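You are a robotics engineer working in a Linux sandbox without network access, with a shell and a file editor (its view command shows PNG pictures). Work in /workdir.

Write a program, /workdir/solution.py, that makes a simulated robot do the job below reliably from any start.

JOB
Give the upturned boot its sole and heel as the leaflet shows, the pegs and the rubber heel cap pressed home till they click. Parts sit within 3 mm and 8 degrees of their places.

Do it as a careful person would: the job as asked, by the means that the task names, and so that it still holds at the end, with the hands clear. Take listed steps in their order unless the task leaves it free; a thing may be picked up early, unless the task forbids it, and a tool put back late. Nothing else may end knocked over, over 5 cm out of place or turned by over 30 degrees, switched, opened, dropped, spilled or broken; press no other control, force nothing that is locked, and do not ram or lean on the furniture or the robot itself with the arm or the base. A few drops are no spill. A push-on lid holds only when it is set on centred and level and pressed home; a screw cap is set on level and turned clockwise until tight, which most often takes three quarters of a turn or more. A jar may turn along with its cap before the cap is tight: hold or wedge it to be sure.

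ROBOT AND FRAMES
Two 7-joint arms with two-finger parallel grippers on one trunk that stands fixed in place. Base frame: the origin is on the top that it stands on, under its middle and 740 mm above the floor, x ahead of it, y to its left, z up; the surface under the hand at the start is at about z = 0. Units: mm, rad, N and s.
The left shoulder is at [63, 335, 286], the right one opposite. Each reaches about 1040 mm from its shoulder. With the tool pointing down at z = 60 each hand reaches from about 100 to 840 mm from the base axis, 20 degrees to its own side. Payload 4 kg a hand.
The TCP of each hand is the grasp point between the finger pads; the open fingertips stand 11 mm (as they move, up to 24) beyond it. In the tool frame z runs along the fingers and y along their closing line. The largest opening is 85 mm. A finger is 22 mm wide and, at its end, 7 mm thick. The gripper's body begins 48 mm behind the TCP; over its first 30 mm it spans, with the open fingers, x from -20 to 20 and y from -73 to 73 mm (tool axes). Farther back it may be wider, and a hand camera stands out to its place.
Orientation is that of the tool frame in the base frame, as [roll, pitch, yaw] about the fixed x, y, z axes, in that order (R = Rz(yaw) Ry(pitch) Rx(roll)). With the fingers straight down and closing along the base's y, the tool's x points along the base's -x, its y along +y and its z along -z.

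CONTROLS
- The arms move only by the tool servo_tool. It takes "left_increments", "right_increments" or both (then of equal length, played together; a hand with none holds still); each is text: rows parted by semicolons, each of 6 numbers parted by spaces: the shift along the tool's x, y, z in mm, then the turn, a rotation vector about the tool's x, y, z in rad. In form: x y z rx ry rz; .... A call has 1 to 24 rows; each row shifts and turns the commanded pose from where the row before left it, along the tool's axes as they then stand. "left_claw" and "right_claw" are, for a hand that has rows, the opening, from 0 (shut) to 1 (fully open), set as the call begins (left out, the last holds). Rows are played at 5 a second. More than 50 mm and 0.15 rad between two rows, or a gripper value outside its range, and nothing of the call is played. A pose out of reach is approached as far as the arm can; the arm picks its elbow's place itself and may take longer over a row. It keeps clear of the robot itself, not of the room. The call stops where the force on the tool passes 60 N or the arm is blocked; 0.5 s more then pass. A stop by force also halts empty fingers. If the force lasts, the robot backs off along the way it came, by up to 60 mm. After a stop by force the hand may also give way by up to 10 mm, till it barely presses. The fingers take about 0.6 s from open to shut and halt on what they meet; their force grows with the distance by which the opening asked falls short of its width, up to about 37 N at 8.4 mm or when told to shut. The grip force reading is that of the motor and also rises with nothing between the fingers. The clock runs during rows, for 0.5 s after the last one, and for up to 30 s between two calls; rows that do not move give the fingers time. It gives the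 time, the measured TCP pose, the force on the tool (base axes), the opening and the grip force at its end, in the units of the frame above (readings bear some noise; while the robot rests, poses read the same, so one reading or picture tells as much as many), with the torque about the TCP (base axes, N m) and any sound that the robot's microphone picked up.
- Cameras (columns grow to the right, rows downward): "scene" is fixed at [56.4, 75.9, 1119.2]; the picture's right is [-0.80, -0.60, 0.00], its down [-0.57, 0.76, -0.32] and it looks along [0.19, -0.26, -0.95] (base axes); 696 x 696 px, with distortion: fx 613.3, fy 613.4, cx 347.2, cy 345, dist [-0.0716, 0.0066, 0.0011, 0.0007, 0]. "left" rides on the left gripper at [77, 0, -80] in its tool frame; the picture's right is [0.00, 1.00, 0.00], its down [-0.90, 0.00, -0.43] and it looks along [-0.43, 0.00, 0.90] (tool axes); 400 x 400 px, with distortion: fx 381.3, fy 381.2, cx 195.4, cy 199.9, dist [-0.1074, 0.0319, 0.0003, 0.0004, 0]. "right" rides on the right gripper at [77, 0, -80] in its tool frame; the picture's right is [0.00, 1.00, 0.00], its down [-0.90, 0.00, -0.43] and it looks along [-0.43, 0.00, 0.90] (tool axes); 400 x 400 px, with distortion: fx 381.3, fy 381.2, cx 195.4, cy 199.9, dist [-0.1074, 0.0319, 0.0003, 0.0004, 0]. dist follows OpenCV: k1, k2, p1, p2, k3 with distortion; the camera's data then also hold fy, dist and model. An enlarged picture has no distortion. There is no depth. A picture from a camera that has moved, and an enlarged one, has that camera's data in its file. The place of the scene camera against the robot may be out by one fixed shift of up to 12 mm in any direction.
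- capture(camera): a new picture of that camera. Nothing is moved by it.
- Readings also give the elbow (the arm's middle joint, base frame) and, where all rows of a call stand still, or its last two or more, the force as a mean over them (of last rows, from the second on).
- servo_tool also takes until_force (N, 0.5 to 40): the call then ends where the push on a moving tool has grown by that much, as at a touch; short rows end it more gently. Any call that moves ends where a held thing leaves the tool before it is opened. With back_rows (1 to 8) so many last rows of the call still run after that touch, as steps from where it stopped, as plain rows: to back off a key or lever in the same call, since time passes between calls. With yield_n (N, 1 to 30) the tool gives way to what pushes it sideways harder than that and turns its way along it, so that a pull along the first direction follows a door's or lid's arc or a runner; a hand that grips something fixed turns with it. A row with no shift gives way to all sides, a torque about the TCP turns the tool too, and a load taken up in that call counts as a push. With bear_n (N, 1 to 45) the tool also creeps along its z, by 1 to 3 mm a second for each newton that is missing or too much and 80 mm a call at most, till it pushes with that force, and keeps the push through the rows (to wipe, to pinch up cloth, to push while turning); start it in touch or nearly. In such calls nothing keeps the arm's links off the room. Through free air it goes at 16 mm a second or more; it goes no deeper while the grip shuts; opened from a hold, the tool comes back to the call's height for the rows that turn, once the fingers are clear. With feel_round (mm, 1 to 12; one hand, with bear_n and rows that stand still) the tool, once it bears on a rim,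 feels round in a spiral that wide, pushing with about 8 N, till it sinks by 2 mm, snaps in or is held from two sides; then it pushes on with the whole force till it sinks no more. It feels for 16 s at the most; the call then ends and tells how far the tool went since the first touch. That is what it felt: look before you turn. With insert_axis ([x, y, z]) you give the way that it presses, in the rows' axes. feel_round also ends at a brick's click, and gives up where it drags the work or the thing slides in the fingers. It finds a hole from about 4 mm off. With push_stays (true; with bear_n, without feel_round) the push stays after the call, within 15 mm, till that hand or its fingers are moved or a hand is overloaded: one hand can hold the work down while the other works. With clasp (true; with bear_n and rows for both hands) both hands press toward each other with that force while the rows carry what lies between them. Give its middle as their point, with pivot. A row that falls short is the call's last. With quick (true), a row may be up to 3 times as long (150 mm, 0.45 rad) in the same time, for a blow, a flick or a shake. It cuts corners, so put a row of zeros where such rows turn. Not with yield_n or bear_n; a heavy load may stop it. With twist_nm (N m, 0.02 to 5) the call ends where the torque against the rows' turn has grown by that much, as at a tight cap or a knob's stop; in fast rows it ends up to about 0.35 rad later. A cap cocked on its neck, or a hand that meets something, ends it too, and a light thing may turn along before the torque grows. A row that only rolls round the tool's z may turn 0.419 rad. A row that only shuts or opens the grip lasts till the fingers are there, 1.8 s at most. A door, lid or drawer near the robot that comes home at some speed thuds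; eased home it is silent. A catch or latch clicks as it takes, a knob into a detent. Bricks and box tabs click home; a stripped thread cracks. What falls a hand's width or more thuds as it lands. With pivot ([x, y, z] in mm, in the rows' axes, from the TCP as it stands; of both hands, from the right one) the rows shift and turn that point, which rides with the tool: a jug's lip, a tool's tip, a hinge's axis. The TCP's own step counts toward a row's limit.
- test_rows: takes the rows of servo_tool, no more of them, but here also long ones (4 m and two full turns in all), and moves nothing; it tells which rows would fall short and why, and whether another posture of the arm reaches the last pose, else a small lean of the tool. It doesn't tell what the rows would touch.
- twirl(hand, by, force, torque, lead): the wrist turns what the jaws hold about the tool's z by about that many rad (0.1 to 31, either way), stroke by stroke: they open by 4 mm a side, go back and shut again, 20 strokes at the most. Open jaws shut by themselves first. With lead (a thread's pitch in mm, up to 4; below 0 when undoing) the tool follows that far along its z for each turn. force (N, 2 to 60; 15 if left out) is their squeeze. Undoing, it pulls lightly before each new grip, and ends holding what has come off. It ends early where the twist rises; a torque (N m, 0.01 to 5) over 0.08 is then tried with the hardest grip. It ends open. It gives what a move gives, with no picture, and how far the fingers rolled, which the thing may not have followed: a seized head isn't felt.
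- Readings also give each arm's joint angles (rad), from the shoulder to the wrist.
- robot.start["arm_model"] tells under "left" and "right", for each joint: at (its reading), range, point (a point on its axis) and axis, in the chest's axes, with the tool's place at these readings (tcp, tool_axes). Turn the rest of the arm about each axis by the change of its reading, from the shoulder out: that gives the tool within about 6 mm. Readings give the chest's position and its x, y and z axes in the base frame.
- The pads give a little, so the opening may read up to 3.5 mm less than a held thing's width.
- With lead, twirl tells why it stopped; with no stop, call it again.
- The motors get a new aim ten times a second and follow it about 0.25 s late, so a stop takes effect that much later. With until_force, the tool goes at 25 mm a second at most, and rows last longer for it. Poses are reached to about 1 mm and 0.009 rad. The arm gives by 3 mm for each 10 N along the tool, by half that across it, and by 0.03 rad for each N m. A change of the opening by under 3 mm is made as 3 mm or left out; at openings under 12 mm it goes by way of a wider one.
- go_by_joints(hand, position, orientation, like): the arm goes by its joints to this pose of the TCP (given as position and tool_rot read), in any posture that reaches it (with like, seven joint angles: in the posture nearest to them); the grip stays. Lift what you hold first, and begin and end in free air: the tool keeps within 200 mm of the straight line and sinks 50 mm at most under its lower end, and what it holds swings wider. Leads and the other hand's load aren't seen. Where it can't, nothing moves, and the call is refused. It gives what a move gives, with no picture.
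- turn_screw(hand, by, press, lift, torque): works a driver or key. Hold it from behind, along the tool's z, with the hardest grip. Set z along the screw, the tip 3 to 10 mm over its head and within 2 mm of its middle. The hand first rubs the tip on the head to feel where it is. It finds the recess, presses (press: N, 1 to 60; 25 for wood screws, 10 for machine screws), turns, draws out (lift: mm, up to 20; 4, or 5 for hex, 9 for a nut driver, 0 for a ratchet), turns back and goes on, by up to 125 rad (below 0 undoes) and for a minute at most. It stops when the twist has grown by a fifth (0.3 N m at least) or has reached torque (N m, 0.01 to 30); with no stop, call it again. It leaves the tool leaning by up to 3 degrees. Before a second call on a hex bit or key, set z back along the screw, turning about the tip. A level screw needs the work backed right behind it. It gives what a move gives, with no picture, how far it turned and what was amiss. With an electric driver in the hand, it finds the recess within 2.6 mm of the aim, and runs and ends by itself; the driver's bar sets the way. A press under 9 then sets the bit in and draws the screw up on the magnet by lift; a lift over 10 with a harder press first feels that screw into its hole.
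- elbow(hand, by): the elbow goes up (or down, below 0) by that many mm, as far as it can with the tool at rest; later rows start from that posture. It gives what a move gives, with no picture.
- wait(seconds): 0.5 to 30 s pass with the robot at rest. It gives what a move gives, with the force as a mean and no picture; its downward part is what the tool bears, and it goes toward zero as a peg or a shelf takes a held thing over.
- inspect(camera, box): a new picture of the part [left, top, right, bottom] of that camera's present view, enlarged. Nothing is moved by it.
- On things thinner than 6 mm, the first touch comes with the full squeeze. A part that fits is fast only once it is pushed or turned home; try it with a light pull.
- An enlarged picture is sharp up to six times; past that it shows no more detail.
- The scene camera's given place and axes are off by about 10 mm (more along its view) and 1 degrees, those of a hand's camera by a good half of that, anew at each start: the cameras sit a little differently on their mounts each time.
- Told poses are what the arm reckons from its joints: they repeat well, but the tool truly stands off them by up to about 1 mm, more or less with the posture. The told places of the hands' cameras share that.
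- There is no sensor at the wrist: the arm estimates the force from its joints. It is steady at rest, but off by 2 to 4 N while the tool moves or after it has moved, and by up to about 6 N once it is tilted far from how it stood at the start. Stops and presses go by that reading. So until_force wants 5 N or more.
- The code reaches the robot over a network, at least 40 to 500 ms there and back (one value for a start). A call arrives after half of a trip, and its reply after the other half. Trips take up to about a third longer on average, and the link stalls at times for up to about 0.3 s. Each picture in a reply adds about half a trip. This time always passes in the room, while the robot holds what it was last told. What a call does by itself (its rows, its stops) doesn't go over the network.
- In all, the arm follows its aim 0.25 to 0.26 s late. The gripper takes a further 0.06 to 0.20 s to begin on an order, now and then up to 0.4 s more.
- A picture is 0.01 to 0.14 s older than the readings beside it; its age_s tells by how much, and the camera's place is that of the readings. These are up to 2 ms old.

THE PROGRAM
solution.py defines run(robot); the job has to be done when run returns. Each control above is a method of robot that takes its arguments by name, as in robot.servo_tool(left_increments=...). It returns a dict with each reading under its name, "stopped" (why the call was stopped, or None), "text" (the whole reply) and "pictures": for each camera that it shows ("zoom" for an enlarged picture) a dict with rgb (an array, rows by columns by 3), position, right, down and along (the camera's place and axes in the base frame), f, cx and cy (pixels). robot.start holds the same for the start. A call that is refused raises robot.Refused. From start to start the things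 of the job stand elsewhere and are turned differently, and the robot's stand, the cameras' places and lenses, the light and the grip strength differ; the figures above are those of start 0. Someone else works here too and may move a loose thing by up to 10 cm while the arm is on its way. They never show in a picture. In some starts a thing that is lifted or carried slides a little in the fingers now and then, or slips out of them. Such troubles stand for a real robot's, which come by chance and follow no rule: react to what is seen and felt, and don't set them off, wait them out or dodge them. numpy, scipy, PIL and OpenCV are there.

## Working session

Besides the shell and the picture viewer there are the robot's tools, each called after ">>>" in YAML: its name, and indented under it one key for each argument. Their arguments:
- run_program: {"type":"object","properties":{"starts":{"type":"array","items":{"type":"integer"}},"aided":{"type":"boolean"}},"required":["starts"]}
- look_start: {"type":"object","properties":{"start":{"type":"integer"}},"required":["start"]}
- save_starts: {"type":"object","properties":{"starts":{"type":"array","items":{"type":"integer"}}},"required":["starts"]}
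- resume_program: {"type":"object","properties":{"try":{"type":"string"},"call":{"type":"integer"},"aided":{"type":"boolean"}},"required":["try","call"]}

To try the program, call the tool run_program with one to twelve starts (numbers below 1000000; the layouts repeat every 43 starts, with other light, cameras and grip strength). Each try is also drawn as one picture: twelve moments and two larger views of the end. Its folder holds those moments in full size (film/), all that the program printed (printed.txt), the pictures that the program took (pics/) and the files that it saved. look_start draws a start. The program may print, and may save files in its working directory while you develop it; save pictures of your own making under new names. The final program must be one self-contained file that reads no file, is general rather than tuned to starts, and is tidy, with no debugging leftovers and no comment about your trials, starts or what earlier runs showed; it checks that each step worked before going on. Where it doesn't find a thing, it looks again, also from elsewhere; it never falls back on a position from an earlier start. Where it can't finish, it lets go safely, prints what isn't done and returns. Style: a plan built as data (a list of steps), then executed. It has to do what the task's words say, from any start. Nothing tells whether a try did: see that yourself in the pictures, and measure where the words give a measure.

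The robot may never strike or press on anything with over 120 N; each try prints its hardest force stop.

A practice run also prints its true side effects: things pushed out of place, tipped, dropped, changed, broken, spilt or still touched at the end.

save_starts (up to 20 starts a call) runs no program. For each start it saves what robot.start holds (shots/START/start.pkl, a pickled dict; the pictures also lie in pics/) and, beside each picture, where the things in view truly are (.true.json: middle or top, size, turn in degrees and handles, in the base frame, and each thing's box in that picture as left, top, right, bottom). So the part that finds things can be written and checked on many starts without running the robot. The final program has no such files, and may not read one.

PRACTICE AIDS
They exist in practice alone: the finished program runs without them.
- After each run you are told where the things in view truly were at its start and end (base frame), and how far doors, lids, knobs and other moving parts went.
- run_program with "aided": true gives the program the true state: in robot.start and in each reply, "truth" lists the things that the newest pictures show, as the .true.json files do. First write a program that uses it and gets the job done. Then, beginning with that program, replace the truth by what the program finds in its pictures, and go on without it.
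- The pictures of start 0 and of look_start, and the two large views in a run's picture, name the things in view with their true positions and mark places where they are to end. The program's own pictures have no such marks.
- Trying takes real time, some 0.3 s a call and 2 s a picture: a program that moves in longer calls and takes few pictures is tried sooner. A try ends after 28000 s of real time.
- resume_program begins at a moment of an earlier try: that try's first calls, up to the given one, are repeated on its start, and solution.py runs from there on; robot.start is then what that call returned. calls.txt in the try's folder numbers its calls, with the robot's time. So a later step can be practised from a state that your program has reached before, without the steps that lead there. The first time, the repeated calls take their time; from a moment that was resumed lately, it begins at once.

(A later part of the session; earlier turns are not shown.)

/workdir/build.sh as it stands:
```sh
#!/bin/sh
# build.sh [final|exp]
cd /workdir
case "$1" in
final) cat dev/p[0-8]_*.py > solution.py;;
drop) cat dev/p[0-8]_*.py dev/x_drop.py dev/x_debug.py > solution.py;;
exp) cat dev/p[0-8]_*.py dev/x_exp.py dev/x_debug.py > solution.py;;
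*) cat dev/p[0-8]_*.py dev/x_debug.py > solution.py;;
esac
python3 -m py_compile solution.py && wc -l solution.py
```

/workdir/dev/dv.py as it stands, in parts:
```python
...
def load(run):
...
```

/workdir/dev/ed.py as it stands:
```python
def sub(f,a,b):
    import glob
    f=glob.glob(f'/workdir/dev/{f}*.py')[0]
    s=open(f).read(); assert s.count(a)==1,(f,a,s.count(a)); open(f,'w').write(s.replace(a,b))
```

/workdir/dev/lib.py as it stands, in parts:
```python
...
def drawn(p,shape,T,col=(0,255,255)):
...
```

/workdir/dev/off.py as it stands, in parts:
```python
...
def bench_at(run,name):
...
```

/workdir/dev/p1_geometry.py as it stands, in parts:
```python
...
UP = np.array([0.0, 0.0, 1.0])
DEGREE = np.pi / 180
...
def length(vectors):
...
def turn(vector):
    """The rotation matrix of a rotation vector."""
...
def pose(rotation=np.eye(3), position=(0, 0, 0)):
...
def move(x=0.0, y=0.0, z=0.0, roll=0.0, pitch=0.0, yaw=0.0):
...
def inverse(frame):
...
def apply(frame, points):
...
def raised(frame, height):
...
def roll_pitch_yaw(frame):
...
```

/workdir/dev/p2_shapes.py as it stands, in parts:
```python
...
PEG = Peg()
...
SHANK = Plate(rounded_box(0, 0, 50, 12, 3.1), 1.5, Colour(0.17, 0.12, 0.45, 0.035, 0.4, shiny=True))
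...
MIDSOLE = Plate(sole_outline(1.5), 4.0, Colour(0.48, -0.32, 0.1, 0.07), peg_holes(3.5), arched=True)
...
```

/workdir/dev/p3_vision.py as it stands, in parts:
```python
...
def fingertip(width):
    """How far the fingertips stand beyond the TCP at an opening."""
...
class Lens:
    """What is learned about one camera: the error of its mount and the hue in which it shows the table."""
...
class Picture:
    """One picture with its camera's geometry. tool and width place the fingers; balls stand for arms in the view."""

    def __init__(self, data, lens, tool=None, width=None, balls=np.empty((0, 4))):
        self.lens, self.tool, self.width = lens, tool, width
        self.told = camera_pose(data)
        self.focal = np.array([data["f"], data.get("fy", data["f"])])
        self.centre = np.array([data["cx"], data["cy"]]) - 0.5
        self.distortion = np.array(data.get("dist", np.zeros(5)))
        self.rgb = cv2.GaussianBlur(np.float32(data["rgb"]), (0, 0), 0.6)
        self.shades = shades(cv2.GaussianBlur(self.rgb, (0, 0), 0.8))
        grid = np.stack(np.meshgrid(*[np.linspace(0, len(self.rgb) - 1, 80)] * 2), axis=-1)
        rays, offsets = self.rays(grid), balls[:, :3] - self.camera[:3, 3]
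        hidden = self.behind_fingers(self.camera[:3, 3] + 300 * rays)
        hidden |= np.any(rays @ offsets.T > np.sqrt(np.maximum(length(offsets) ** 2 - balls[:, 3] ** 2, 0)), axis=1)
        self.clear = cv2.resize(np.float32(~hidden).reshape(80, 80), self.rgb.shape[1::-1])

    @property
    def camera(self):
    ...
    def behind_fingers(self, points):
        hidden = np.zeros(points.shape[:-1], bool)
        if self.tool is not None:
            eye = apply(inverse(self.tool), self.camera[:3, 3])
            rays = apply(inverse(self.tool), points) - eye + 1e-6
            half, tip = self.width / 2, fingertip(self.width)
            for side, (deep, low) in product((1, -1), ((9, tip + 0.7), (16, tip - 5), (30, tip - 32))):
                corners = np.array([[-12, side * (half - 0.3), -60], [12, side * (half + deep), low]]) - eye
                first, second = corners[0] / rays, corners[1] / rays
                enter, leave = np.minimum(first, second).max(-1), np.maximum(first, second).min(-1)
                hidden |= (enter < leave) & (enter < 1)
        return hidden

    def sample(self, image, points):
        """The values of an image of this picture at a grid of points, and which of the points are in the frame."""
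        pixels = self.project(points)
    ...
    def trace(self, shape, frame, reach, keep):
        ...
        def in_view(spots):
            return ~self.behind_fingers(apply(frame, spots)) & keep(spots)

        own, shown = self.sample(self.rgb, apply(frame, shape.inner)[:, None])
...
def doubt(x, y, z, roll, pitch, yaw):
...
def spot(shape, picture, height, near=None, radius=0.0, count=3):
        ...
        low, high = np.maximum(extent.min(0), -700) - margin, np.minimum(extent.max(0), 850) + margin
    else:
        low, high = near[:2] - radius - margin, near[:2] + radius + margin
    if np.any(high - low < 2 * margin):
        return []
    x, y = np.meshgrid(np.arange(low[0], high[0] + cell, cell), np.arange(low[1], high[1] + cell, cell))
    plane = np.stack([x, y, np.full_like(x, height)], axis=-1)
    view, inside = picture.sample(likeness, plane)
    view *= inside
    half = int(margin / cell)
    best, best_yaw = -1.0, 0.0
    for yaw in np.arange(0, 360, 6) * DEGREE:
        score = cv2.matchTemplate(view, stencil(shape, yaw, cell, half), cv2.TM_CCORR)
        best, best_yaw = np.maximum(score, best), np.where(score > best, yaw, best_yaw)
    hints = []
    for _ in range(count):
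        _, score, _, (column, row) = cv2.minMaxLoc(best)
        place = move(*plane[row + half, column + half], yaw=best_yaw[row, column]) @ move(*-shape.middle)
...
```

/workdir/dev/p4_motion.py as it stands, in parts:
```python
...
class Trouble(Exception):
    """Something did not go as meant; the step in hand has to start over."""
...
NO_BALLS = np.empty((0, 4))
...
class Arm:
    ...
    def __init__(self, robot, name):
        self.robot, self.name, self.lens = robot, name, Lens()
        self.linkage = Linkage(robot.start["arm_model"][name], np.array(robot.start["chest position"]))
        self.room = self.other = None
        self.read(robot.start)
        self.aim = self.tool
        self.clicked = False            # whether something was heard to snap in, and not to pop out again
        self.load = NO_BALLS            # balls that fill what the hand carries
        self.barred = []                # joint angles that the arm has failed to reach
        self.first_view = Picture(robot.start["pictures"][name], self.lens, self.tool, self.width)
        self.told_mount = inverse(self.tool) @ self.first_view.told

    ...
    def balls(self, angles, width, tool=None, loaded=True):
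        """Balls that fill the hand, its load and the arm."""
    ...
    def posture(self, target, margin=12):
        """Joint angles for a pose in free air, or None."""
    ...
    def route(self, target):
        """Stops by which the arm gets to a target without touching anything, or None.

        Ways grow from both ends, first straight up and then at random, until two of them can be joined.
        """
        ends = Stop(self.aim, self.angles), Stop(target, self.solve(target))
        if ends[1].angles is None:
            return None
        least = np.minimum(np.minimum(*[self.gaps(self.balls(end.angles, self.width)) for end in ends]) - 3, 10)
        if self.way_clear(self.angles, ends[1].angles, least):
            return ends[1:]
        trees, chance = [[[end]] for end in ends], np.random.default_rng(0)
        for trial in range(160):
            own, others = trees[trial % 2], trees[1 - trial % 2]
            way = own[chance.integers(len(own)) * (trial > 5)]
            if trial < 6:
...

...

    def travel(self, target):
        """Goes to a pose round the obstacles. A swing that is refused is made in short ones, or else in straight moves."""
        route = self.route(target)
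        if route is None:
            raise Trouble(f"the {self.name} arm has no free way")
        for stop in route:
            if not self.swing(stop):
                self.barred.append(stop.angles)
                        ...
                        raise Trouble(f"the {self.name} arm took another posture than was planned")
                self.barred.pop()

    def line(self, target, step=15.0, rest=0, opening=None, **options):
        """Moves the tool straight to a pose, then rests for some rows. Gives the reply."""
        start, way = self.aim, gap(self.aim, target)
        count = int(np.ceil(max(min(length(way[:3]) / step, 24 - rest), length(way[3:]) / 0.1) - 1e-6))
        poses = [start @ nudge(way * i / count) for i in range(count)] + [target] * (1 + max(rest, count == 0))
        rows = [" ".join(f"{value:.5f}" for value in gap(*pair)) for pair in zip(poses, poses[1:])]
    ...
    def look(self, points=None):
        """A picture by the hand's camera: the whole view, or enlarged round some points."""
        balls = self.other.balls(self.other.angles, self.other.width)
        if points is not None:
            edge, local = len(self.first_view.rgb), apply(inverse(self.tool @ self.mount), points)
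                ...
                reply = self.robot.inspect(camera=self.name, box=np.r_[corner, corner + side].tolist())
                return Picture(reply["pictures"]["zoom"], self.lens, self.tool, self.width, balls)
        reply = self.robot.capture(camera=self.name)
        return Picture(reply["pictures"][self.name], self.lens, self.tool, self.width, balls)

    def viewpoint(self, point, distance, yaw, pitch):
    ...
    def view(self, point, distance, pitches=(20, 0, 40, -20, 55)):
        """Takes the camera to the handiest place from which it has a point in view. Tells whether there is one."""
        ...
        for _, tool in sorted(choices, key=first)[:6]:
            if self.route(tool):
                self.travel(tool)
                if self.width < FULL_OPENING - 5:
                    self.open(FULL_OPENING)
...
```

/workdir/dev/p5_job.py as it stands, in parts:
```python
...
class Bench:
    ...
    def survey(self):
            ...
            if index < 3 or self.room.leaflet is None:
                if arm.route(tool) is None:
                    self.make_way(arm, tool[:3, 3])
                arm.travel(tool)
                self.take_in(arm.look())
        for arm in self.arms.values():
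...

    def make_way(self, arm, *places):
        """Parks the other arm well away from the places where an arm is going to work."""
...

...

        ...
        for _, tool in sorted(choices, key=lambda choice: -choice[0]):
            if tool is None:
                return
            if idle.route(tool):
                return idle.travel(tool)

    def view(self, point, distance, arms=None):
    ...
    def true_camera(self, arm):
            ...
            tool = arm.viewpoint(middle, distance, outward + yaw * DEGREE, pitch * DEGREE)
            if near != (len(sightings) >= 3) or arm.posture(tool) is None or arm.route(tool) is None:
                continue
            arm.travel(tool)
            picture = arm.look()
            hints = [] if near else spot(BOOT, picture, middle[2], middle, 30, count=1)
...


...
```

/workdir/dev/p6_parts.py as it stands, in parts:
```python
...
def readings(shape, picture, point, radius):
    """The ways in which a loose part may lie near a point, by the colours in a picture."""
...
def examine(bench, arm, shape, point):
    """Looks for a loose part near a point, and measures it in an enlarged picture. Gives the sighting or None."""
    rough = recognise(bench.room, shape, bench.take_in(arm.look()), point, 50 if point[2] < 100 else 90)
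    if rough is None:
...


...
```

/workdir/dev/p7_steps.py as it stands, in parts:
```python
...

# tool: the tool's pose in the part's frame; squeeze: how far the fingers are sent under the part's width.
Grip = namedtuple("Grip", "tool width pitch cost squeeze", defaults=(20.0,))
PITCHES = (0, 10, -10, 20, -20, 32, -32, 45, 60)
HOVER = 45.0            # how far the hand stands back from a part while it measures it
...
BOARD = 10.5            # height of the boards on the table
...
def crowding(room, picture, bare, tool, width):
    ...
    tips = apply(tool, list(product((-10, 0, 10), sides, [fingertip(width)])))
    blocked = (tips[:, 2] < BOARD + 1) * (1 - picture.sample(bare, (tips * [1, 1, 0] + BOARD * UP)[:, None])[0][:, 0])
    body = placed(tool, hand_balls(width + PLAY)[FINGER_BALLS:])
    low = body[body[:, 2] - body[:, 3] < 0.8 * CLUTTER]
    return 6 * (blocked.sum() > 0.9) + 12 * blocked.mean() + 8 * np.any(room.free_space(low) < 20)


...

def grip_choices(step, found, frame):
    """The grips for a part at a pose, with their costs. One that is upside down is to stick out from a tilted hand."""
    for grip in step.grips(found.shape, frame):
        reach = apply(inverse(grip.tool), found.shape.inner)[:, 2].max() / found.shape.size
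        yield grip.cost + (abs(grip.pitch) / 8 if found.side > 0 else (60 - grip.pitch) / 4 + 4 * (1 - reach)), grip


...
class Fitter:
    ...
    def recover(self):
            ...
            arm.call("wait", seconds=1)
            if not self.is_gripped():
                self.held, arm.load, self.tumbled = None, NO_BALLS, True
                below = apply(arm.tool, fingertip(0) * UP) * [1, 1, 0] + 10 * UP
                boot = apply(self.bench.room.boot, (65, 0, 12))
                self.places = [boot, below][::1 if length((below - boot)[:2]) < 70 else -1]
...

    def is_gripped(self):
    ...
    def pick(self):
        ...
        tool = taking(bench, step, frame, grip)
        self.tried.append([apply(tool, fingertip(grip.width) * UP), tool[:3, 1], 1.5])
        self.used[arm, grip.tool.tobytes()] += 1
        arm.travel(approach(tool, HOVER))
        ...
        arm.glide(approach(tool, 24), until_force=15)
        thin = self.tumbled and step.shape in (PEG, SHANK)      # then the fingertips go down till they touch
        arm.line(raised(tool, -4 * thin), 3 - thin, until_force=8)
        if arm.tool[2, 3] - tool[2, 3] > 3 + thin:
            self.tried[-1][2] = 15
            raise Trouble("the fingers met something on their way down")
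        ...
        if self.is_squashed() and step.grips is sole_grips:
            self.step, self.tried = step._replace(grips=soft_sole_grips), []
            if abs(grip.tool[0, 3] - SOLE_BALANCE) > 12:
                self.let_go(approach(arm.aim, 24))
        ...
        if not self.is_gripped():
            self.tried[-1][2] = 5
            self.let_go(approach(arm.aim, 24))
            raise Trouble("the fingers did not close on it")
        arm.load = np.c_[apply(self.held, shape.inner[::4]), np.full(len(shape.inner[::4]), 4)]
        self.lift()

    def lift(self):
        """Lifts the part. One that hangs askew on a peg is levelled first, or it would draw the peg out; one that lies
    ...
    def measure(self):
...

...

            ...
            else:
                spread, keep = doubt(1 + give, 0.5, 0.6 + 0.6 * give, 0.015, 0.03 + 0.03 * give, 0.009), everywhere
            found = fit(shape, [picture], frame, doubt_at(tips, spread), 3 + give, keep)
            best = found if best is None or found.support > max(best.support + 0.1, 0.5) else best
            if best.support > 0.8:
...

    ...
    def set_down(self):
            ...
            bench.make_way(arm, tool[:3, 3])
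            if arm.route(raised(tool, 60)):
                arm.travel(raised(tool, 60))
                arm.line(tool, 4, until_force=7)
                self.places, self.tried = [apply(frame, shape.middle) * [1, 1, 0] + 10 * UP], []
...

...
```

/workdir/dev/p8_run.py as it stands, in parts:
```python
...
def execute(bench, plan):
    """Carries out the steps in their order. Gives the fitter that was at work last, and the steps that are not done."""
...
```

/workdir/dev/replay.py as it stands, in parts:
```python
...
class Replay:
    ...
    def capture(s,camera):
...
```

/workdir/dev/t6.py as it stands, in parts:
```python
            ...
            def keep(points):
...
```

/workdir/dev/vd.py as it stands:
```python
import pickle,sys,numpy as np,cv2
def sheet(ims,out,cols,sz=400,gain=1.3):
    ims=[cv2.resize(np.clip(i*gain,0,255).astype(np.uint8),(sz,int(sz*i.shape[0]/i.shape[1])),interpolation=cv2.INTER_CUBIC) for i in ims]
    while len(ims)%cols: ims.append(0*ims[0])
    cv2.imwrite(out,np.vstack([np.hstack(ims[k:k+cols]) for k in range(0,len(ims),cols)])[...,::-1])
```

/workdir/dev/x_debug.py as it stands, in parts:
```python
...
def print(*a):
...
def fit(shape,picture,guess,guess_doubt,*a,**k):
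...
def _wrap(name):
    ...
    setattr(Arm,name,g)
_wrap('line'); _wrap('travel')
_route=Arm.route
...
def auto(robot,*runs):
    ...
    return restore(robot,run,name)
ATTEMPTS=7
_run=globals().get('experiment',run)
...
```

```bash
cd /workdir/dev; cat > /tmp/e1.py <<'EOF'
from ed import *
sub('p4','''        trees, chance = [[[end]] for end in ends], np.random.default_rng(0)
''','''        trees, chance = [[[end]] for end in ends], self.chance
''')
sub('p4','''        self.barred = []                # joint angles that the arm has failed to reach
''','''        self.barred = []                # joint angles that the arm has failed to reach
        self.chance = np.random.default_rng(0)
''')
sub('p4','''    def travel(self, target):
        """Goes to a pose round the obstacles. A swing that is refused is made in short ones, or else in straight moves."""
        route = self.route(target)
        if route is None:
            raise Trouble(f"the {self.name} arm has no free way")
        for stop in route:
''','''    def reach(self, target):
        """Goes to a pose round the obstacles. Tells whether a way was found.

        A swing that is refused is made in short ones, or else in straight moves.
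        """
        route = self.route(target)
        for stop in route or ():
''')
sub('p4','''                self.barred.pop()
''','''                self.barred.pop()
        return route is not None

    def travel(self, target):
        if not any(self.reach(target) for _ in range(5)):
            raise Trouble(f"the {self.name} arm has no free way")
''')
sub('p4','''            if self.route(tool):
                self.travel(tool)
''','''            if self.reach(tool):
''')
sub('p5','''                if arm.route(tool) is None:
                    self.make_way(arm, tool[:3, 3])
                arm.travel(tool)
''','''                if not arm.reach(tool):
                    self.make_way(arm, tool[:3, 3])
                    arm.travel(tool)
''')
sub('p5','''            if tool is None:
                return
            if idle.route(tool):
                return idle.travel(tool)
''','''            if tool is None or idle.reach(tool):
                return
''')
sub('p5','''arm.posture(tool) is None or arm.route(tool) is None:
                continue
            arm.travel(tool)
''','''arm.posture(tool) is None or not arm.reach(tool):
                continue
''')
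sub('p7','''            if arm.route(raised(tool, 60)):
                arm.travel(raised(tool, 60))
''','''            if arm.reach(raised(tool, 60)):
''')
sub('x_debug',"_wrap('line'); _wrap('travel')","_wrap('line'); _wrap('reach')")
# slanted grips
sub('p7','''# tool: the tool's pose in the part's frame; squeeze: how far the fingers are sent under the part's width.
Grip = namedtuple("Grip", "tool width pitch cost squeeze", defaults=(20.0,))
''','''# tool: the tool's pose in the part's frame; squeeze: how far the fingers are sent under the part's width; slant: the
# angle by which they close askew to the part.
Grip = namedtuple("Grip", "tool width pitch cost squeeze slant", defaults=(20.0, 0.0))
''')
sub('p7','''def grip_choices(step, found, frame):
    """The grips for a part at a pose, with their costs. One that is upside down is to stick out from a tilted hand."""
    for grip in step.grips(found.shape, frame):
''','''def levelled(grip, frame):
    """Where a plate leans from one finger to the other, grips that lean less reach deeper and keep it as it shifts."""
    closing = grip.tool[:3, 1]
    slope = np.arcsin(frame[2, :3] @ closing)
    if abs(slope) < 7 * DEGREE or grip.width < 30:
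        return [grip]
    low = move(*apply(grip.tool, (0, -np.sign(slope) * grip.width / 2, fingertip(grip.width))))
    return [grip._replace(tool=low @ pose(turn(np.sign(slope) * slant * np.cross(UP, closing))) @ inverse(low) @ grip.tool,
                          slant=slant, cost=grip.cost + cost) for slant, cost in ((5 * DEGREE, 1), (min(abs(slope), 10 * DEGREE), 0))]


def grip_choices(step, found, frame):
    """The grips for a part at a pose, with their costs. One that is upside down is to stick out from a tilted hand."""
    for grip in chain.from_iterable(levelled(grip, frame) for grip in step.grips(found.shape, frame)):
''')
sub('p7','''        thin = self.tumbled and step.shape in (PEG, SHANK)      # then the fingertips go down till they touch
        arm.line(raised(tool, -4 * thin), 3 - thin, until_force=8)
        if arm.tool[2, 3] - tool[2, 3] > 3 + thin:
''','''        deep = int(grip.slant > 0 or self.tumbled and step.shape in (PEG, SHANK))       # down till the fingertips touch
        arm.line(raised(tool, -4 * deep), 3 - deep, until_force=8)
        if arm.tool[2, 3] - tool[2, 3] > 3 + deep:
''')
sub('p7','''doubt(1 + give, 0.5, 0.6 + 0.6 * give, 0.015, 0.03 + 0.03 * give, 0.009), everywhere
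''','''doubt(1 + give, 0.5, 0.6 + 0.6 * give, 0.015, 0.03 + 0.03 * give, 0.009), everywhere
                spread = spread + doubt(0, 0, 20, 1, 0, 0) * self.grip.slant ** 2
''')
EOF
PYTHONPATH=.:$PYTHONPATH python3 /tmp/e1.py; cat > x_exp.py <<'EOF'
def experiment(robot):
    b,plan=auto(robot,'071_start128')
    execute(b,plan[:2])
EOF
cd ..; ./build.sh exp; cat dev/lg.sh
```

```text
1948 solution.py
#!/bin/sh
# lg.sh RUN_startN 'step regex' [max lines]
awk -v p="$2" '/^STEP/{on=($0~p)} on' /workdir/runs/$1/log.txt | sed -e 's/stopped in row/row/; s/(right hand)//; s/(left hand)//; s/; the commanded pose.*line, as[a-z ]*//; s/; the commanded pose is now the measured one//; s/the force on the tool changed by as much as was asked/FORCE/; s/  */ /g; s/{.until_force.: \([0-9]*\).0}/u\1/' | cut -c1-${4:-210} | head -${3:-60}
```

>>> resume_program:
  try: "071_start128"
  call: 157

```text
start 128: the program ran to its end; ended at 590 s after 103 calls; force stops 0; side effects: none; picture: runs/072_start128/film.png
truly, at the start (base frame, mm): leather midsole middle [327.0, 120.0, 12.0], turned 5.0 degrees; rubber outsole middle [228.0, 279.0, 12.0], turned -6.0 degrees; brown heel lift middle [478.0, -323.0, 19.0], turned -92.0 degrees; cream heel lift middle [485.0, -154.0, 19.0], turned -92.0 degrees; red heel lift middle [481.0, -239.0, 19.0], turned -92.0 degrees; steel shank middle [385.0, -151.0, 19.0], turned -92.0 degrees; cork filler middle [382.0, -236.0, 19.0], turned -92.0 degrees; beech peg middle [170.0, -157.0, 21.0], turned -79.0 degrees; beech peg middle [178.0, -197.0, 21.0], turned -79.0 degrees; beech peg middle [185.0, -236.0, 21.0], turned -79.0 degrees; rubber heel cap middle [378.0, -320.0, 21.0], turned -92.0 degrees; leaflet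 middle [646.0, 6.0, 133.0], turned -88.0 degrees; heel board middle [427.0, -238.0, 9.0], turned -92.0 degrees; peg block middle [178.0, -197.0, 8.0], turned -79.0 degrees
truly, at the end (base frame, mm): leather midsole middle [319.0, -4.0, 150.0], turned -89.0 degrees; rubber outsole middle [318.0, -4.0, 154.0], turned -90.0 degrees; brown heel lift middle [478.0, -323.0, 19.0], turned -92.0 degrees; cream heel lift middle [485.0, -154.0, 19.0], turned -92.0 degrees; red heel lift middle [481.0, -239.0, 19.0], turned -92.0 degrees; beech peg middle [305.0, 54.0, 152.0], turned -75.0 degrees; beech peg middle [329.0, 54.0, 152.0], turned -60.0 degrees; beech peg middle [317.0, 76.0, 152.0], turned -90.0 degrees; rubber heel cap middle [378.0, -320.0, 21.0], turned -92.0 degrees; peg block middle [178.0, -197.0, 8.0], turned -79.0 degrees; heel board middle [427.0, -238.0, 9.0], turned -92.0 degrees; leaflet middle [646.0, 6.0, 133.0], turned -88.0 degrees; sole board middle [346.0, 295.0, 14.0], turned -77.0 degrees
071_start128 leather midsole 0.8
leather midsole: the right hand stop in row 2: LEFT; the command @405x2 | rubber outsole: it yields, and has to be taken by its middle @542
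```

```bash
cd /workdir; dev/lg.sh 072_start128 'leather midsole' 64 170
```

```text
STEP leather midsole call 10
 r reach t372 #11 [ 460. -330.2 400. ] err [-0.03 0.4 -0.41 0.16 -0.09 0.28] w50.8/0 F[ 4. -0. 2.] 
 l reach t376 #12 [315.9 128.3 188.1] err [ 0.12 -0.26 0.15 0.16 0.11 -0.18] w14.9/0 F[ 3. 0. -1.] 
 l line t378 #13 [315.9 128.3 188.1] err [ 0.08 -0.12 0.24 0.06 0.11 0.09] w84.8/0 F[ 2. -0. 1.] {'opening': 85.0} 
 fit0 MIDSOLE p[10] (247.85 109.80 8.63 | -18.89 3.06 5.05) sup 0.99 moved [ 0.48 0.56 2.46 -18.86 3.19 -0.44]
 fit1 MIDSOLE p[11] (247.77 109.74 8.56 | -18.44 2.99 5.05) sup 1.00 moved [-0.09 -0.13 0.01 0.45 -0.07 -0.02]
 grip right (14.66 -1.69 18.97 | 174.92 9.96 179.12) pitch -10 cost 1.0 side 1 cpu 0.3
 l reach t384 #16 [293.8 464.8 330. ] err [ 0.18 -0.36 0.2 -0.03 -0.11 -0.02] w84.8/0 F[ 2. 0. -1.] 
 r reach t393 #18 [256.5 125.3 71. ] err [-0.07 -0.01 0.28 -0.11 -0.21 0.24] w50.8/0 F[ 2. -0. 4.] 
 r line t395 #19 [256.5 125.3 71. ] err [ 0.03 -0.12 0.19 -0.11 -0.21 0.24] w58.9/0 F[ 2. -0. 4.] {'opening': 59.0} 
 fit2 MIDSOLE p[11, 12] (249.08 110.75 9.00 | -17.54 3.30 5.25) sup 0.98 moved [1.41 0.9 0.47 0.89 0.23 0.28]
 r line t397 #21 [261.1 121.1 50.4] err [ 0.37 -0.07 0.01 0.19 -0.16 -0.14] w58.9/0 F[ 2. -1. 2.] u15 
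 r line t401 #22 [264.3 116.3 23.2] err [-0.26 1.97 -2.92 -0.22 -0.07 -0.28] w59.7/2 F[ 2. -1. 7.] u8 
 r line t403 #23 [264.3 116.3 23.2] err [-0.88 -1.27 -4.71 0.38 -0.12 0.03] w51.3/36 F[ 1. -5. 11.] {'opening': 30.0} 
 r line t404 #24 [264.3 116.3 33.2] err [-0.48 0.24 0.79 -0.03 0.03 -0.07] w51.3/0 F[ 2. -0. -1.] 
 r line t405 #25 [249.3 142.2 46.2] err [ -7.06 -15.78 14.52 -0.06 -0.04 0.13] w30.8/1 F[ 4. -2. 1.] u15 row 2 : the held thing left the tool 
>>> leather midsole: the right hand was stopped on its way: row 2 : the held thing left the tool
 r line t409 #27 [259.9 124.9 71.3] err [-0.14 -0.1 -0.37 -0.11 -0.06 0.01] w30.0/0 F[ 2. -1. 0.] u15 
 r reach t412 #28 [278.8 108.1 198.1] err [-0.4 -0.64 0.22 0.21 -0.12 -0. ] w30.0/0 F[ 2. -1. 1.] 
 r line t415 #29 [278.8 108.1 198.1] err [-0.02 -0.53 0.04 0.09 -0.12 -0. ] w85.3/0 F[ 2. -0. 2.] {'opening': 85.0} 
 fit3 MIDSOLE p[13] (247.14 120.97 4.38 | -12.49 2.53 4.80) sup 1.00 moved [ 11.47 2.3 1.35 -12.46 2.66 -0.92]
 fit4 MIDSOLE p[14] (247.18 121.17 5.25 | -11.90 2.80 4.74) sup 1.00 moved [ 0.07 -0.1 0.53 0.6 0.27 0. ]
 grip right (5.57 -1.93 19.60 | -174.92 -9.96 -0.88) pitch 10 cost 2.5 side 1 cpu 0.4
 r reach t428 #33 [247.4 128.7 69.8] err [ 0.35 -0.33 0.45 0.06 -0.11 -0.26] w85.3/0 F[ 3. -1. 3.] 
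 r line t430 #34 [247.4 128.7 69.8] err [ 0.25 -0.56 0.62 0.06 -0.11 -0.26] w56.4/0 F[ 3. -2. 3.] {'opening': 56.1} 
 fit5 MIDSOLE p[14, 15] (246.58 121.23 6.25 | -12.37 3.00 4.73) sup 1.00 moved [-0.6 0.04 0.69 -0.48 0.2 0.03]
 r line t432 #36 [249.8 126.9 49.3] err [ 0.62 0.04 0.78 0.09 0.11 -0.27] w56.4/0 F[ 3. -2. 3.] u15 
 r line t436 #37 [253. 124.1 21.7] err [ 0.11 0.01 -2.77 0.14 0.11 -0.27] w56.4/1 F[ 1. -1. 9.] u8 
 r line t438 #38 [253. 124.1 21.7] err [ 4.4 0.32 -9.31 1.1 0.03 0.35] w28.9/18 F[ 4. -3. 20.] {'opening': 27.1} 
 r line t439 #39 [253. 124.1 31.7] err [ 0.41 0.77 0.52 -0.17 -0.04 -0.06] w18.4/0 F[ 2. -1. 4.] row 2 : the held thing left the tool 
>>> leather midsole: the right hand was stopped on its way: row 2 : the held thing left the tool
 r line t444 #41 [253.5 123.3 66.3] err [0.08 0.21 0.04 0. 0. 0. ] w26.7/0 F[ 2. -2. 0.] u15 
 r reach t446 #42 [244.6 105.3 198.1] err [-0.09 -0.14 -0.41 0.04 -0.12 0.14] w26.7/0 F[ 0. -1. 2.] 
 r line t448 #43 [244.6 105.3 198.1] err [-0.08 -0.03 0.02 0.04 -0.12 0.14] w85.3/0 F[ 0. -1. 2.] {'opening': 85.0} 
 fit6 MIDSOLE p[16] (235.77 133.74 -0.66 | -26.10 -13.55 1.02) sup 0.43 moved [ 1.87 -0.11 17.17 -25.85 -13.55 -2.08]
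 fit7 MIDSOLE p[16] (344.38 114.92 101.79 | -72.23 46.78 152.29) sup 0.11 moved [ 19.26 8.95 35.66 -55.61 54.68 6.16]
 fit8 MIDSOLE p[16] (236.23 138.18 -6.21 | -57.01 -18.23 -3.54) sup 0.33 moved [ 5.64 2.51 12.6 -58.08 0.73 -3.62]
 fit9 MIDSOLE p[16] (385.42 137.51 -43.62 | 6.33 -31.15 177.25) sup 0.15 moved [-14.62 -0.3 1.22 5.17 -14.08 -1.75]
 fit10 MIDSOLE p[16] (232.58 135.88 8.53 | -20.10 8.16 -1.34) sup 0.35 moved [ 4.58 -2.19 -1.57 -19.76 -8.71 -2.87]
 fit11 MIDSOLE p[16] (342.24 137.27 84.70 | 17.32 65.98 -176.95) sup 0.44 moved [ 6.44 3.1 8.74 14.17 48.71 -5.03]
 fit12 None p[16] (245.53 126.74 -46.95 | -3.42 -26.00 7.11) sup 0.39 moved [ 9.08 -0.27 -24.7 -4.47 -25.83 -5.58]
 fit13 None p[16] (364.60 135.99 67.94 | -36.73 37.72 -173.45) sup 0.52 moved [ 6.07 0.67 7.83 -33.56 37.99 7. ]
 fit14 None p[16] (239.21 120.79 -25.08 | 25.77 -29.45 7.69) sup 0.31 moved [ 0.25 -2.38 1.4 23.96 -12.92 -1.15]
 fit15 None p[16] (384.17 154.78 4.29 | -12.66 -5.27 -164.10) sup 0.23 moved [ 0.74 -1.43 -1.36 -11.85 11.44 5.13]
 fit16 None p[16] (238.01 113.54 -25.00 | -28.01 -16.48 16.70) sup 0.28 moved [ 7.54 -0.23 -12.95 -27.21 -34.13 -3.55]
 fit17 None p[16] (358.80 138.65 75.91 | -24.47 51.23 -172.79) sup 0.49 moved [ -3.02 -0.84 1.66 -21. 34.3 3.3 ]
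 r reach t452 #45 [305.8 -4. 342.4] err [ 0.53 0.37 -0.06 -0.02 0.11 -0.02] w85.3/0 F[ 1. -0. 1.] 
 fit18 MIDSOLE p[17] (411.91 101.55 194.54 | -25.99 24.54 -172.96) sup 0.31 moved [ 10.85 3.23 15.93 -24.51 25.19 0.76]
 fit19 MIDSOLE p[17] (266.33 82.58 128.85 | 2.63 -7.92 8.96) sup 0.17 moved [-3.67 3.5 -3.58 2.42 -7.99 -2.85]
 fit20 MIDSOLE p[17] (417.40 112.21 108.88 | -20.50 -19.92 -167.44) sup 0.18 moved [ -4.44 0.33 -7.94 -20.32 -2.8 0.04]
 fit21 MIDSOLE p[17] (273.92 83.48 99.53 | -6.15 -30.97 5.67) sup 0.20 moved [-11.61 1.63 -1.19 -8.71 -13.45 -6.53]
 fit22 MIDSOLE p[17] (410.21 99.39 202.62 | -25.15 31.46 -174.73) sup 0.27 moved [ 4.57 2.89 17.19 -22.21 15.35 -2.92]
 fit23 MIDSOLE p[17] (274.04 73.58 193.31 | 12.69 23.46 14.68) sup 0.31 moved [-3.13 -1.13 17.21 11.74 6.52 1.81]
 fit24 None p[17] (418.64 127.68 128.22 | -10.34 -15.02 -157.65) sup 0.26 moved [ -4.87 -4.01 -8.05 -9.7 -15.36 2.96]
 fit25 None p[17] (269.50 71.33 171.90 | -2.30 9.94 18.05) sup 0.24 moved [ 0.73 0.32 1.12 -2.3 9.93 0.25]
 fit26 None p[17] (417.86 121.76 130.22 | -15.74 -17.97 -158.45) sup 0.34 moved [ -3.72 -0.03 -0.9 -14.66 -1.24 3.25]
 fit27 None p[17] (265.85 72.23 128.30 | 2.42 -11.50 16.31) sup 0.17 moved [ -5.59 0.16 -11.85 2. 5.65 -1.76]
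 fit28 None p[17] (413.07 151.20 72.29 | -45.96 -28.45 -142.71) sup 0.16 moved [ -2.54 -11.88 -48.29 -41.09 -50.47 0.51]
 fit29 None p[17] (275.41 67.15 201.67 | -14.28 16.15 20.46) sup 0.39 moved [ -4. -2.88 22.64 -14.99 -1.33 2.22]
 r reach t457 #47 [ 446.4 -226.7 400. ] err [ 0.25 0.79 -0.67 0.17 0.08 0.21] w85.3/0 F[2. 0. 1.] 
 l reach t461 #48 [319.1 143. 188.1] err [-0.55 0.51 0.12 0.09 -0.12 -0.19] w84.8/0 F[ 2. 1. -0.] 
 fit30 MIDSOLE p[18] (250.55 131.78 -0.49 | 0.13 1.47 3.70) sup 1.00 moved [-1.85 -0.48 -3.61 0.16 1.47 -2.31]
 fit31 MIDSOLE p[19] (250.59 131.83 -0.11 | -0.12 1.65 3.67) sup 1.00 moved [ 0.07 0.06 0.13 -0.25 0.18 -0.02]
 grip left (135.99 1.23 29.20 | 180.00 33.77 0.00) pitch -32 cost 6.0 side 1 cpu 0.4
```

```bash
cd /workdir/dev; cat > /tmp/e1.py <<'EOF'
from ed import *
sub('p7','''    low = move(*apply(grip.tool, (0, -np.sign(slope) * grip.width / 2, fingertip(grip.width))))
    return [grip._replace(tool=low @ pose(turn(np.sign(slope) * slant * np.cross(UP, closing))) @ inverse(low) @ grip.tool,
                          slant=slant, cost=grip.cost + cost) for slant, cost in ((5 * DEGREE, 1), (min(abs(slope), 10 * DEGREE), 0))]
''','''    low = move(*apply(grip.tool, (0, -np.sign(slope) * grip.width / 2, fingertip(grip.width))))
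    axis = np.sign(slope) * np.cross(UP, closing)
    return [grip._replace(tool=low @ pose(turn(slant * axis)) @ inverse(low) @ grip.tool, slant=slant, cost=grip.cost + cost)
            for slant, cost in ((abs(slope) / 8, 1.5), (min(abs(slope), 10 * DEGREE), 0))]
''')
sub('p7','''    blocked = (tips[:, 2] < BOARD + 1) * (1 - picture.sample(bare, (tips * [1, 1, 0] + BOARD * UP)[:, None])[0][:, 0])
''','''    covered = 1 - picture.sample(bare, (tips * [1, 1, 0] + BOARD * UP)[:, None])[0][:, 0]
    blocked = covered * np.clip((BOARD + 1 - tips[:, 2]) / 5, 0, 1)
''')
sub('p7','''    return 6 * (blocked.sum() > 0.9) + 12''','''    return 6 * (blocked.max() > 0.7) + 12''')
sub('p7','''tool[:3, 1], 1.5])
''','''tool[:3, 1], 1.5])
''')
sub('p7','''        if not self.is_gripped():
            self.tried[-1][2] = 5
            self.let_go''','''        self.tried[-1][2] = 5
        if not self.is_gripped():
            self.let_go''')
sub('p7','''            self.step, self.tried = step._replace(grips=soft_sole_grips), []
''','''            self.step, self.tried = step._replace(grips=soft_sole_grips), [[*self.tried[-1][:2], 0]]
''')
sub('p7','''        self.lift()
''','''        self.lift()
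        self.tried[-1][2] = 1.5
''')
# occlusion
sub('p3','''    """One picture with its camera's geometry. tool and width place the fingers; balls stand for arms in the view."""

    def __init__(self, data, lens, tool=None, width=None, balls=np.empty((0, 4))):
''','''    """One picture with its camera's geometry.

    tool and width place the fingers, balls stand for an arm in the view, and bodies tells how far points are from
    what else may block it.
    """

    def __init__(self, data, lens, tool, width, balls=np.empty((0, 4)), bodies=None):
''')
sub('p3','''        self.clear = cv2.resize(np.float32(~hidden).reshape(80, 80), self.rgb.shape[1::-1])
''','''        depth = np.full(len(rays), 0.0 if bodies else 1e4)
        for _ in range(30 if bodies else 0):
            depth += np.clip(bodies(self.camera[:3, 3] + depth[:, None] * rays), 0, 200)
        self.clear, self.depth = (cv2.resize(np.float32(image).reshape(80, 80), self.rgb.shape[1::-1])
                                  for image in (~hidden, depth))
''')
sub('p3','''        hidden = np.zeros(points.shape[:-1], bool)
        if self.tool is not None:
            eye = apply(inverse(self.tool), self.camera[:3, 3])
            rays = apply(inverse(self.tool), points) - eye + 1e-6
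            half, tip = self.width / 2, fingertip(self.width)
            for side, (deep, low) in product((1, -1), ((9, tip + 0.7), (16, tip - 5), (30, tip - 32))):
                corners = np.array([[-12, side * (half - 0.3), -60], [12, side * (half + deep), low]]) - eye
                first, second = corners[0] / rays, corners[1] / rays
                enter, leave = np.minimum(first, second).max(-1), np.maximum(first, second).min(-1)
                hidden |= (enter < leave) & (enter < 1)
        return hidden
''','''        hidden = np.zeros(points.shape[:-1], bool)
        eye = apply(inverse(self.tool), self.camera[:3, 3])
        rays = apply(inverse(self.tool), points) - eye + 1e-6
        half, tip = self.width / 2, fingertip(self.width)
        for side, (deep, low) in product((1, -1), ((9, tip + 0.7), (16, tip - 5), (30, tip - 32))):
            sides = (np.array([[-12, side * (half - 0.3), -60], [12, side * (half + deep), low]]) - eye) / rays[:, None]
            enter, leave = sides.min(1).max(1), sides.max(1).min(1)
            hidden |= (enter < leave) & (enter < 1)
        return hidden

    def behind_bodies(self, points):
        """Which points of a grid lie low down and behind the boot or the robot's stand."""
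        return (self.sample(self.depth, points)[0] < length(points - self.camera[:3, 3]) - 30) & (points[..., 2] < 100)
''')
sub('p3','''            return ~self.behind_fingers(apply(frame, spots)) & keep(spots)
''','''            places = apply(frame, spots)
            return keep(spots) & ~self.behind_fingers(places) & ~self.behind_bodies(places[:, None])[:, 0]
''')
sub('p3','''    view *= inside
''','''    view *= inside & ~picture.behind_bodies(plane)
''')
sub('p4','''                return Picture(reply["pictures"]["zoom"], self.lens, self.tool, self.width, balls)
        reply = self.robot.capture(camera=self.name)
        return Picture(reply["pictures"][self.name], self.lens, self.tool, self.width, balls)
''','''                return Picture(reply["pictures"]["zoom"], self.lens, self.tool, self.width, *screens)
        reply = self.robot.capture(camera=self.name)
        return Picture(reply["pictures"][self.name], self.lens, self.tool, self.width, *screens)
''')
sub('p4','''        balls = self.other.balls(self.other.angles, self.other.width)
        if points is not None:''','''        screens = self.other.balls(self.other.angles, self.other.width), self.room.body_distance
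        if points is not None:''')
EOF
cp -r /workdir/dev /tmp/dev_bak_071; PYTHONPATH=.:$PYTHONPATH python3 /tmp/e1.py; cat lib.py; cat > /tmp/oc.py <<'EOF'
from off import *
import time
ims=[]
for run,step,ps,pt in (('071_start119','leather midsole',(54,57,58,59,60),(95,-25,12)),('072_start128','leather midsole',(16,17),(330,137,12))):
    P,F=load(run); b=bench_at(run,step)
    for n in ps:
        r=P[n]; l=Lens(); l.error=r['error']; l.table_hue=r['hue']; t0=time.time(); p=Picture(r['data'],l,r['tool'],r['width'],bodies=b.room.body_distance); t1=time.time()
        best=None
        for rd in readings(MIDSOLE,p,np.array(pt,float),50):
            f=fit(rd.shape,[p],rd.pose,rd.doubt,3+MIDSOLE.size/30)
            if best is None or f.support>best[0].support: best=f,rd
        print(run,n,'%.2f %.2f'%(t1-t0,time.time()-t1),best and (round(best[0].support,2),best[1].side,best[0].pose[:3,3].round(),np.degrees(roll_pitch_yaw(best[0].pose)).round(),p.behind_bodies(apply(best[0].pose,best[1].shape.inner)[:,None]).mean().round(2)))
        p.rgb=p.rgb*np.where(p.depth<600,0.7,1.2)[...,None]
        ims.append(np.ascontiguousarray(drawn(p,best[1].shape,best[0].pose) if best else p.rgb))
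sheet(ims,'/workdir/pics/a.png',4,380,1)
EOF
PYTHONPATH=.:$PYTHONPATH python3 /tmp/oc.py
```

```text
import sys,glob,pickle,json,time
sys.path.insert(0,'/workdir/dev')
for f in sorted(glob.glob('/workdir/dev/p[0-8]_*.py')): exec(compile(open(f).read(),f,'exec'))
np.set_printoptions(linewidth=200,suppress=True,precision=2)
from vd import sheet
from truth import truth
def drawn(p,shape,T,col=(0,255,255)):
    im=p.rgb.copy()*1.2; P=shape.edges(apply(inverse(T),p.camera[:3,3]))[0]
    for u in p.project(apply(T,P)): cv2.circle(im,tuple(np.round(u*8).astype(int).tolist()),6,col,-1,cv2.LINE_AA,3)
    return im
def show(T): return '(%.2f %.2f %.2f | %.2f %.2f %.2f)'%(*T[:3,3],*np.degrees(Rotation.from_matrix(T[:3,:3]).as_euler('xyz')))
NAMES={'leather midsole':MIDSOLE,'rubber outsole':OUTSOLE,'brown heel lift':BROWN_LIFT,'cream heel lift':CREAM_LIFT,'red heel lift':RED_LIFT,'steel shank':SHANK,'cork filler':CORK,'rubber heel cap':CAP}
071_start119 54 0.10 0.75 (np.float64(0.37), 1, array([ 126., -123.,  -21.]), array([ 33., -27., 108.]), np.float64(0.23))
071_start119 57 0.10 0.81 (np.float64(0.89), 1, array([116., -78.,  29.]), array([ 44.,   3., 121.]), np.float64(0.46))
071_start119 58 0.10 0.83 (np.float64(0.5), -1, array([  82., -100.,  -36.]), array([ 83., -44.,  81.]), np.float64(0.37))
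071_start119 59 0.11 0.18 None
071_start119 60 0.11 0.82 (np.float64(0.96), 1, array([114., -77.,  26.]), array([ 44.,   3., 121.]), np.float64(0.27))
072_start128 16 0.10 0.86 (np.float64(1.0), 1, array([252., 132.,  -1.]), array([0., 2., 4.]), np.float64(0.0))
072_start128 17 0.10 0.78 (np.float64(1.0), 1, array([252., 132.,  -1.]), array([-0.,  1.,  4.]), np.float64(0.21))
```

View /workdir/pics/a.png

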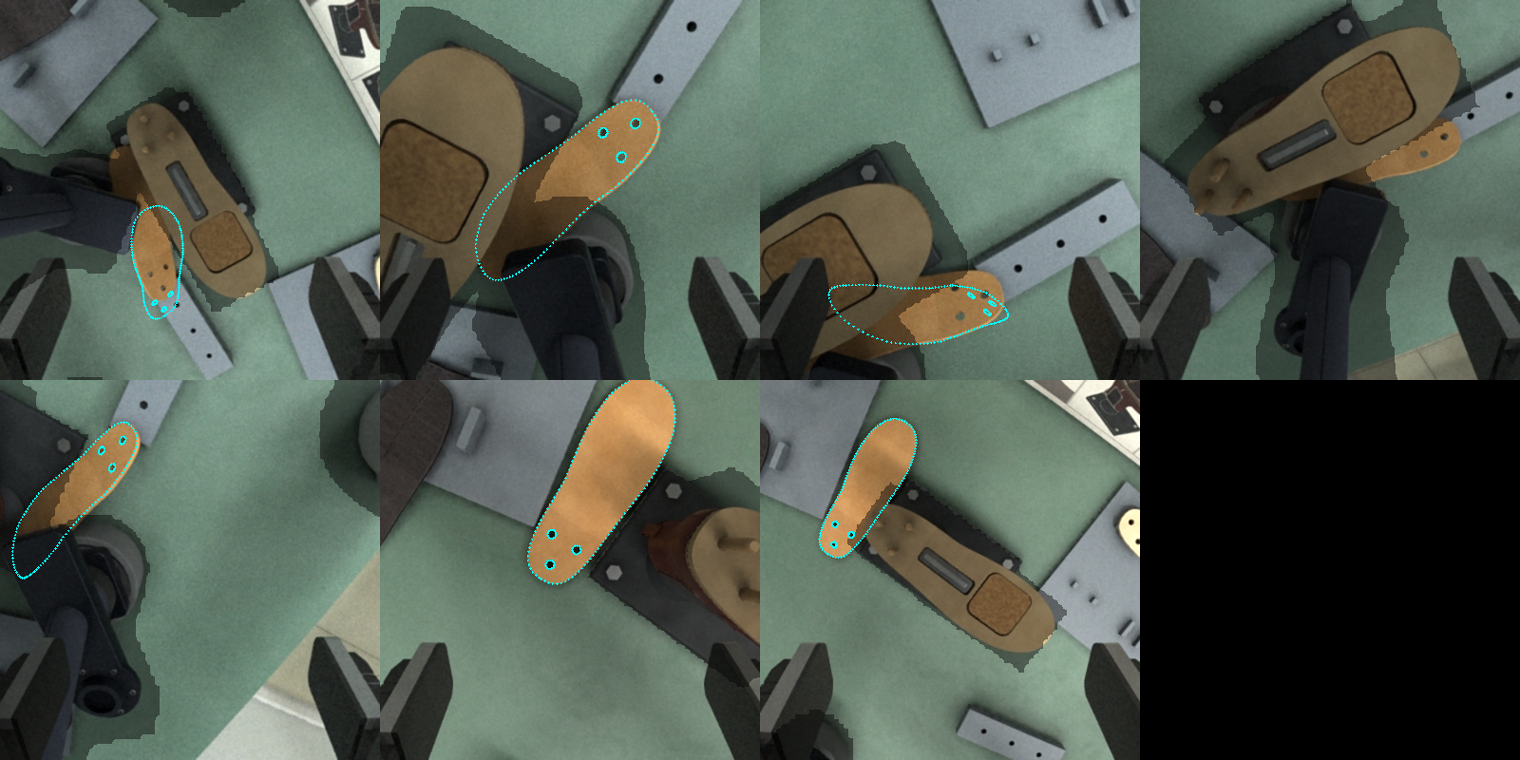

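```bash
cd /workdir/dev; cat > /tmp/e1.py <<'EOF'
from ed import *
sub('p3','''[:, None] * rays), 0, 200)''','''[:, None] * rays) + 3, 0, 200)''')
sub('p6','''point, 50 if point[2] < 100 else 90)''','''point, 90 if shape.arched or point[2] > 100 else 50)''')
sub('p7','''                self.held, arm.load, self.tumbled = None, NO_BALLS, True
                below = apply(arm.tool, fingertip(0) * UP) * [1, 1, 0] + 10 * UP
''','''                below = apply(arm.tool @ self.held, self.step.shape.middle) * [1, 1, 0] + 10 * UP
                self.held, arm.load, self.tumbled = None, NO_BALLS, True
''')
EOF
PYTHONPATH=.:$PYTHONPATH python3 /tmp/e1.py; cd ..; cat > dev/x_exp.py <<'EOF'
def experiment(robot):
    b,plan=auto(robot,'071_start128','071_start119')
    execute(b,plan[:1])
EOF
./build.sh exp
```

```text
1962 solution.py
```

>>> resume_program:
  try: "071_start128"
  call: 157

```text
start 128: the program ran to its end; ended at 428 s after 29 calls; force stops 0; side effects: none; picture: runs/073_start128/film.png
truly, at the start (base frame, mm): leather midsole middle [327.0, 120.0, 12.0], turned 5.0 degrees; rubber outsole middle [228.0, 279.0, 12.0], turned -6.0 degrees; brown heel lift middle [478.0, -323.0, 19.0], turned -92.0 degrees; cream heel lift middle [485.0, -154.0, 19.0], turned -92.0 degrees; red heel lift middle [481.0, -239.0, 19.0], turned -92.0 degrees; steel shank middle [385.0, -151.0, 19.0], turned -92.0 degrees; cork filler middle [382.0, -236.0, 19.0], turned -92.0 degrees; beech peg middle [170.0, -157.0, 21.0], turned -79.0 degrees; beech peg middle [178.0, -197.0, 21.0], turned -79.0 degrees; beech peg middle [185.0, -236.0, 21.0], turned -79.0 degrees; rubber heel cap middle [378.0, -320.0, 21.0], turned -92.0 degrees;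 leaflet middle [646.0, 6.0, 133.0], turned -88.0 degrees; heel board middle [427.0, -238.0, 9.0], turned -92.0 degrees; peg block middle [178.0, -197.0, 8.0], turned -79.0 degrees
truly, at the end (base frame, mm): leather midsole middle [319.0, -4.0, 150.0], turned -89.0 degrees; rubber outsole middle [228.0, 280.0, 12.0], turned -5.0 degrees; brown heel lift middle [478.0, -323.0, 19.0], turned -92.0 degrees; cream heel lift middle [485.0, -154.0, 19.0], turned -92.0 degrees; red heel lift middle [481.0, -239.0, 19.0], turned -92.0 degrees; steel shank middle [317.0, 10.0, 145.0], turned -90.0 degrees; beech peg middle [305.0, 54.0, 152.0], turned -75.0 degrees; beech peg middle [329.0, 54.0, 152.0], turned -60.0 degrees; beech peg middle [317.0, 76.0, 152.0], turned -90.0 degrees; rubber heel cap middle [378.0, -320.0, 21.0], turned -92.0 degrees; sole board middle [347.0, 281.0, 14.0], turned -74.0 degrees; leaflet middle [646.0, 6.0, 133.0], turned -88.0 degrees; peg block middle [178.0, -197.0, 8.0], turned -79.0 degrees; heel board middle [427.0, -238.0, 9.0], turned -92.0 degrees
071_start128 leather midsole 0.7
```

>>> resume_program:
  try: "071_start119"
  call: 174

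```text
start 119: the program ran to its end; ended at 464 s after 26 calls; force stops 0; side effects: none; picture: runs/074_start119/film.png
truly, at the start (base frame, mm): leather midsole middle [195.0, 142.0, 9.0], turned -131.0 degrees; rubber outsole middle [-137.0, 183.0, 18.0], turned 46.0 degrees; brown heel lift middle [494.0, -118.0, 19.0], turned -51.0 degrees; cream heel lift middle [387.0, 14.0, 19.0], turned -51.0 degrees; red heel lift middle [441.0, -53.0, 19.0], turned -51.0 degrees; steel shank middle [310.0, -50.0, 19.0], turned -51.0 degrees; cork filler middle [364.0, -116.0, 19.0], turned -51.0 degrees; beech peg middle [139.0, -99.0, 21.0], turned -44.0 degrees; beech peg middle [168.0, -127.0, 21.0], turned -44.0 degrees; beech peg middle [197.0, -155.0, 21.0], turned -44.0 degrees; rubber heel cap middle [416.0, -182.0, 21.0], turned -51.0 degrees; heel board middle [399.0, -87.0, 9.0], turned -51.0 degrees; leaflet middle [263.0, 358.0, 133.0], turned -44.0 degrees; peg block middle [168.0, -127.0, 8.0], turned -44.0 degrees
truly, at the end (base frame, mm): leather midsole middle [121.0, 45.0, 150.0], turned -45.0 degrees; rubber outsole middle [-137.0, 183.0, 18.0], turned 46.0 degrees; brown heel lift middle [494.0, -118.0, 19.0], turned -51.0 degrees; cream heel lift middle [387.0, 14.0, 19.0], turned -51.0 degrees; red heel lift middle [441.0, -53.0, 19.0], turned -51.0 degrees; steel shank middle [111.0, 53.0, 145.0], turned -45.0 degrees; cork filler middle [150.0, 21.0, 150.0], turned -45.0 degrees; beech peg middle [71.0, 78.0, 152.0], turned -45.0 degrees; beech peg middle [88.0, 94.0, 152.0], turned 15.0 degrees; beech peg middle [64.0, 101.0, 152.0], turned -19.0 degrees; rubber heel cap middle [416.0, -182.0, 21.0], turned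 -51.0 degrees; peg block middle [168.0, -127.0, 8.0], turned -44.0 degrees; sole board middle [-123.0, 192.0, 14.0], turned -28.0 degrees; leaflet middle [263.0, 358.0, 133.0], turned -44.0 degrees; heel board middle [399.0, -87.0, 9.0], turned -51.0 degrees
071_start119 leather midsole 1.1
```

```bash
cd /workdir; sed -i 's/^ATTEMPTS=7/ATTEMPTS=10/' dev/x_debug.py; ./build.sh
```

```text
1959 solution.py
```

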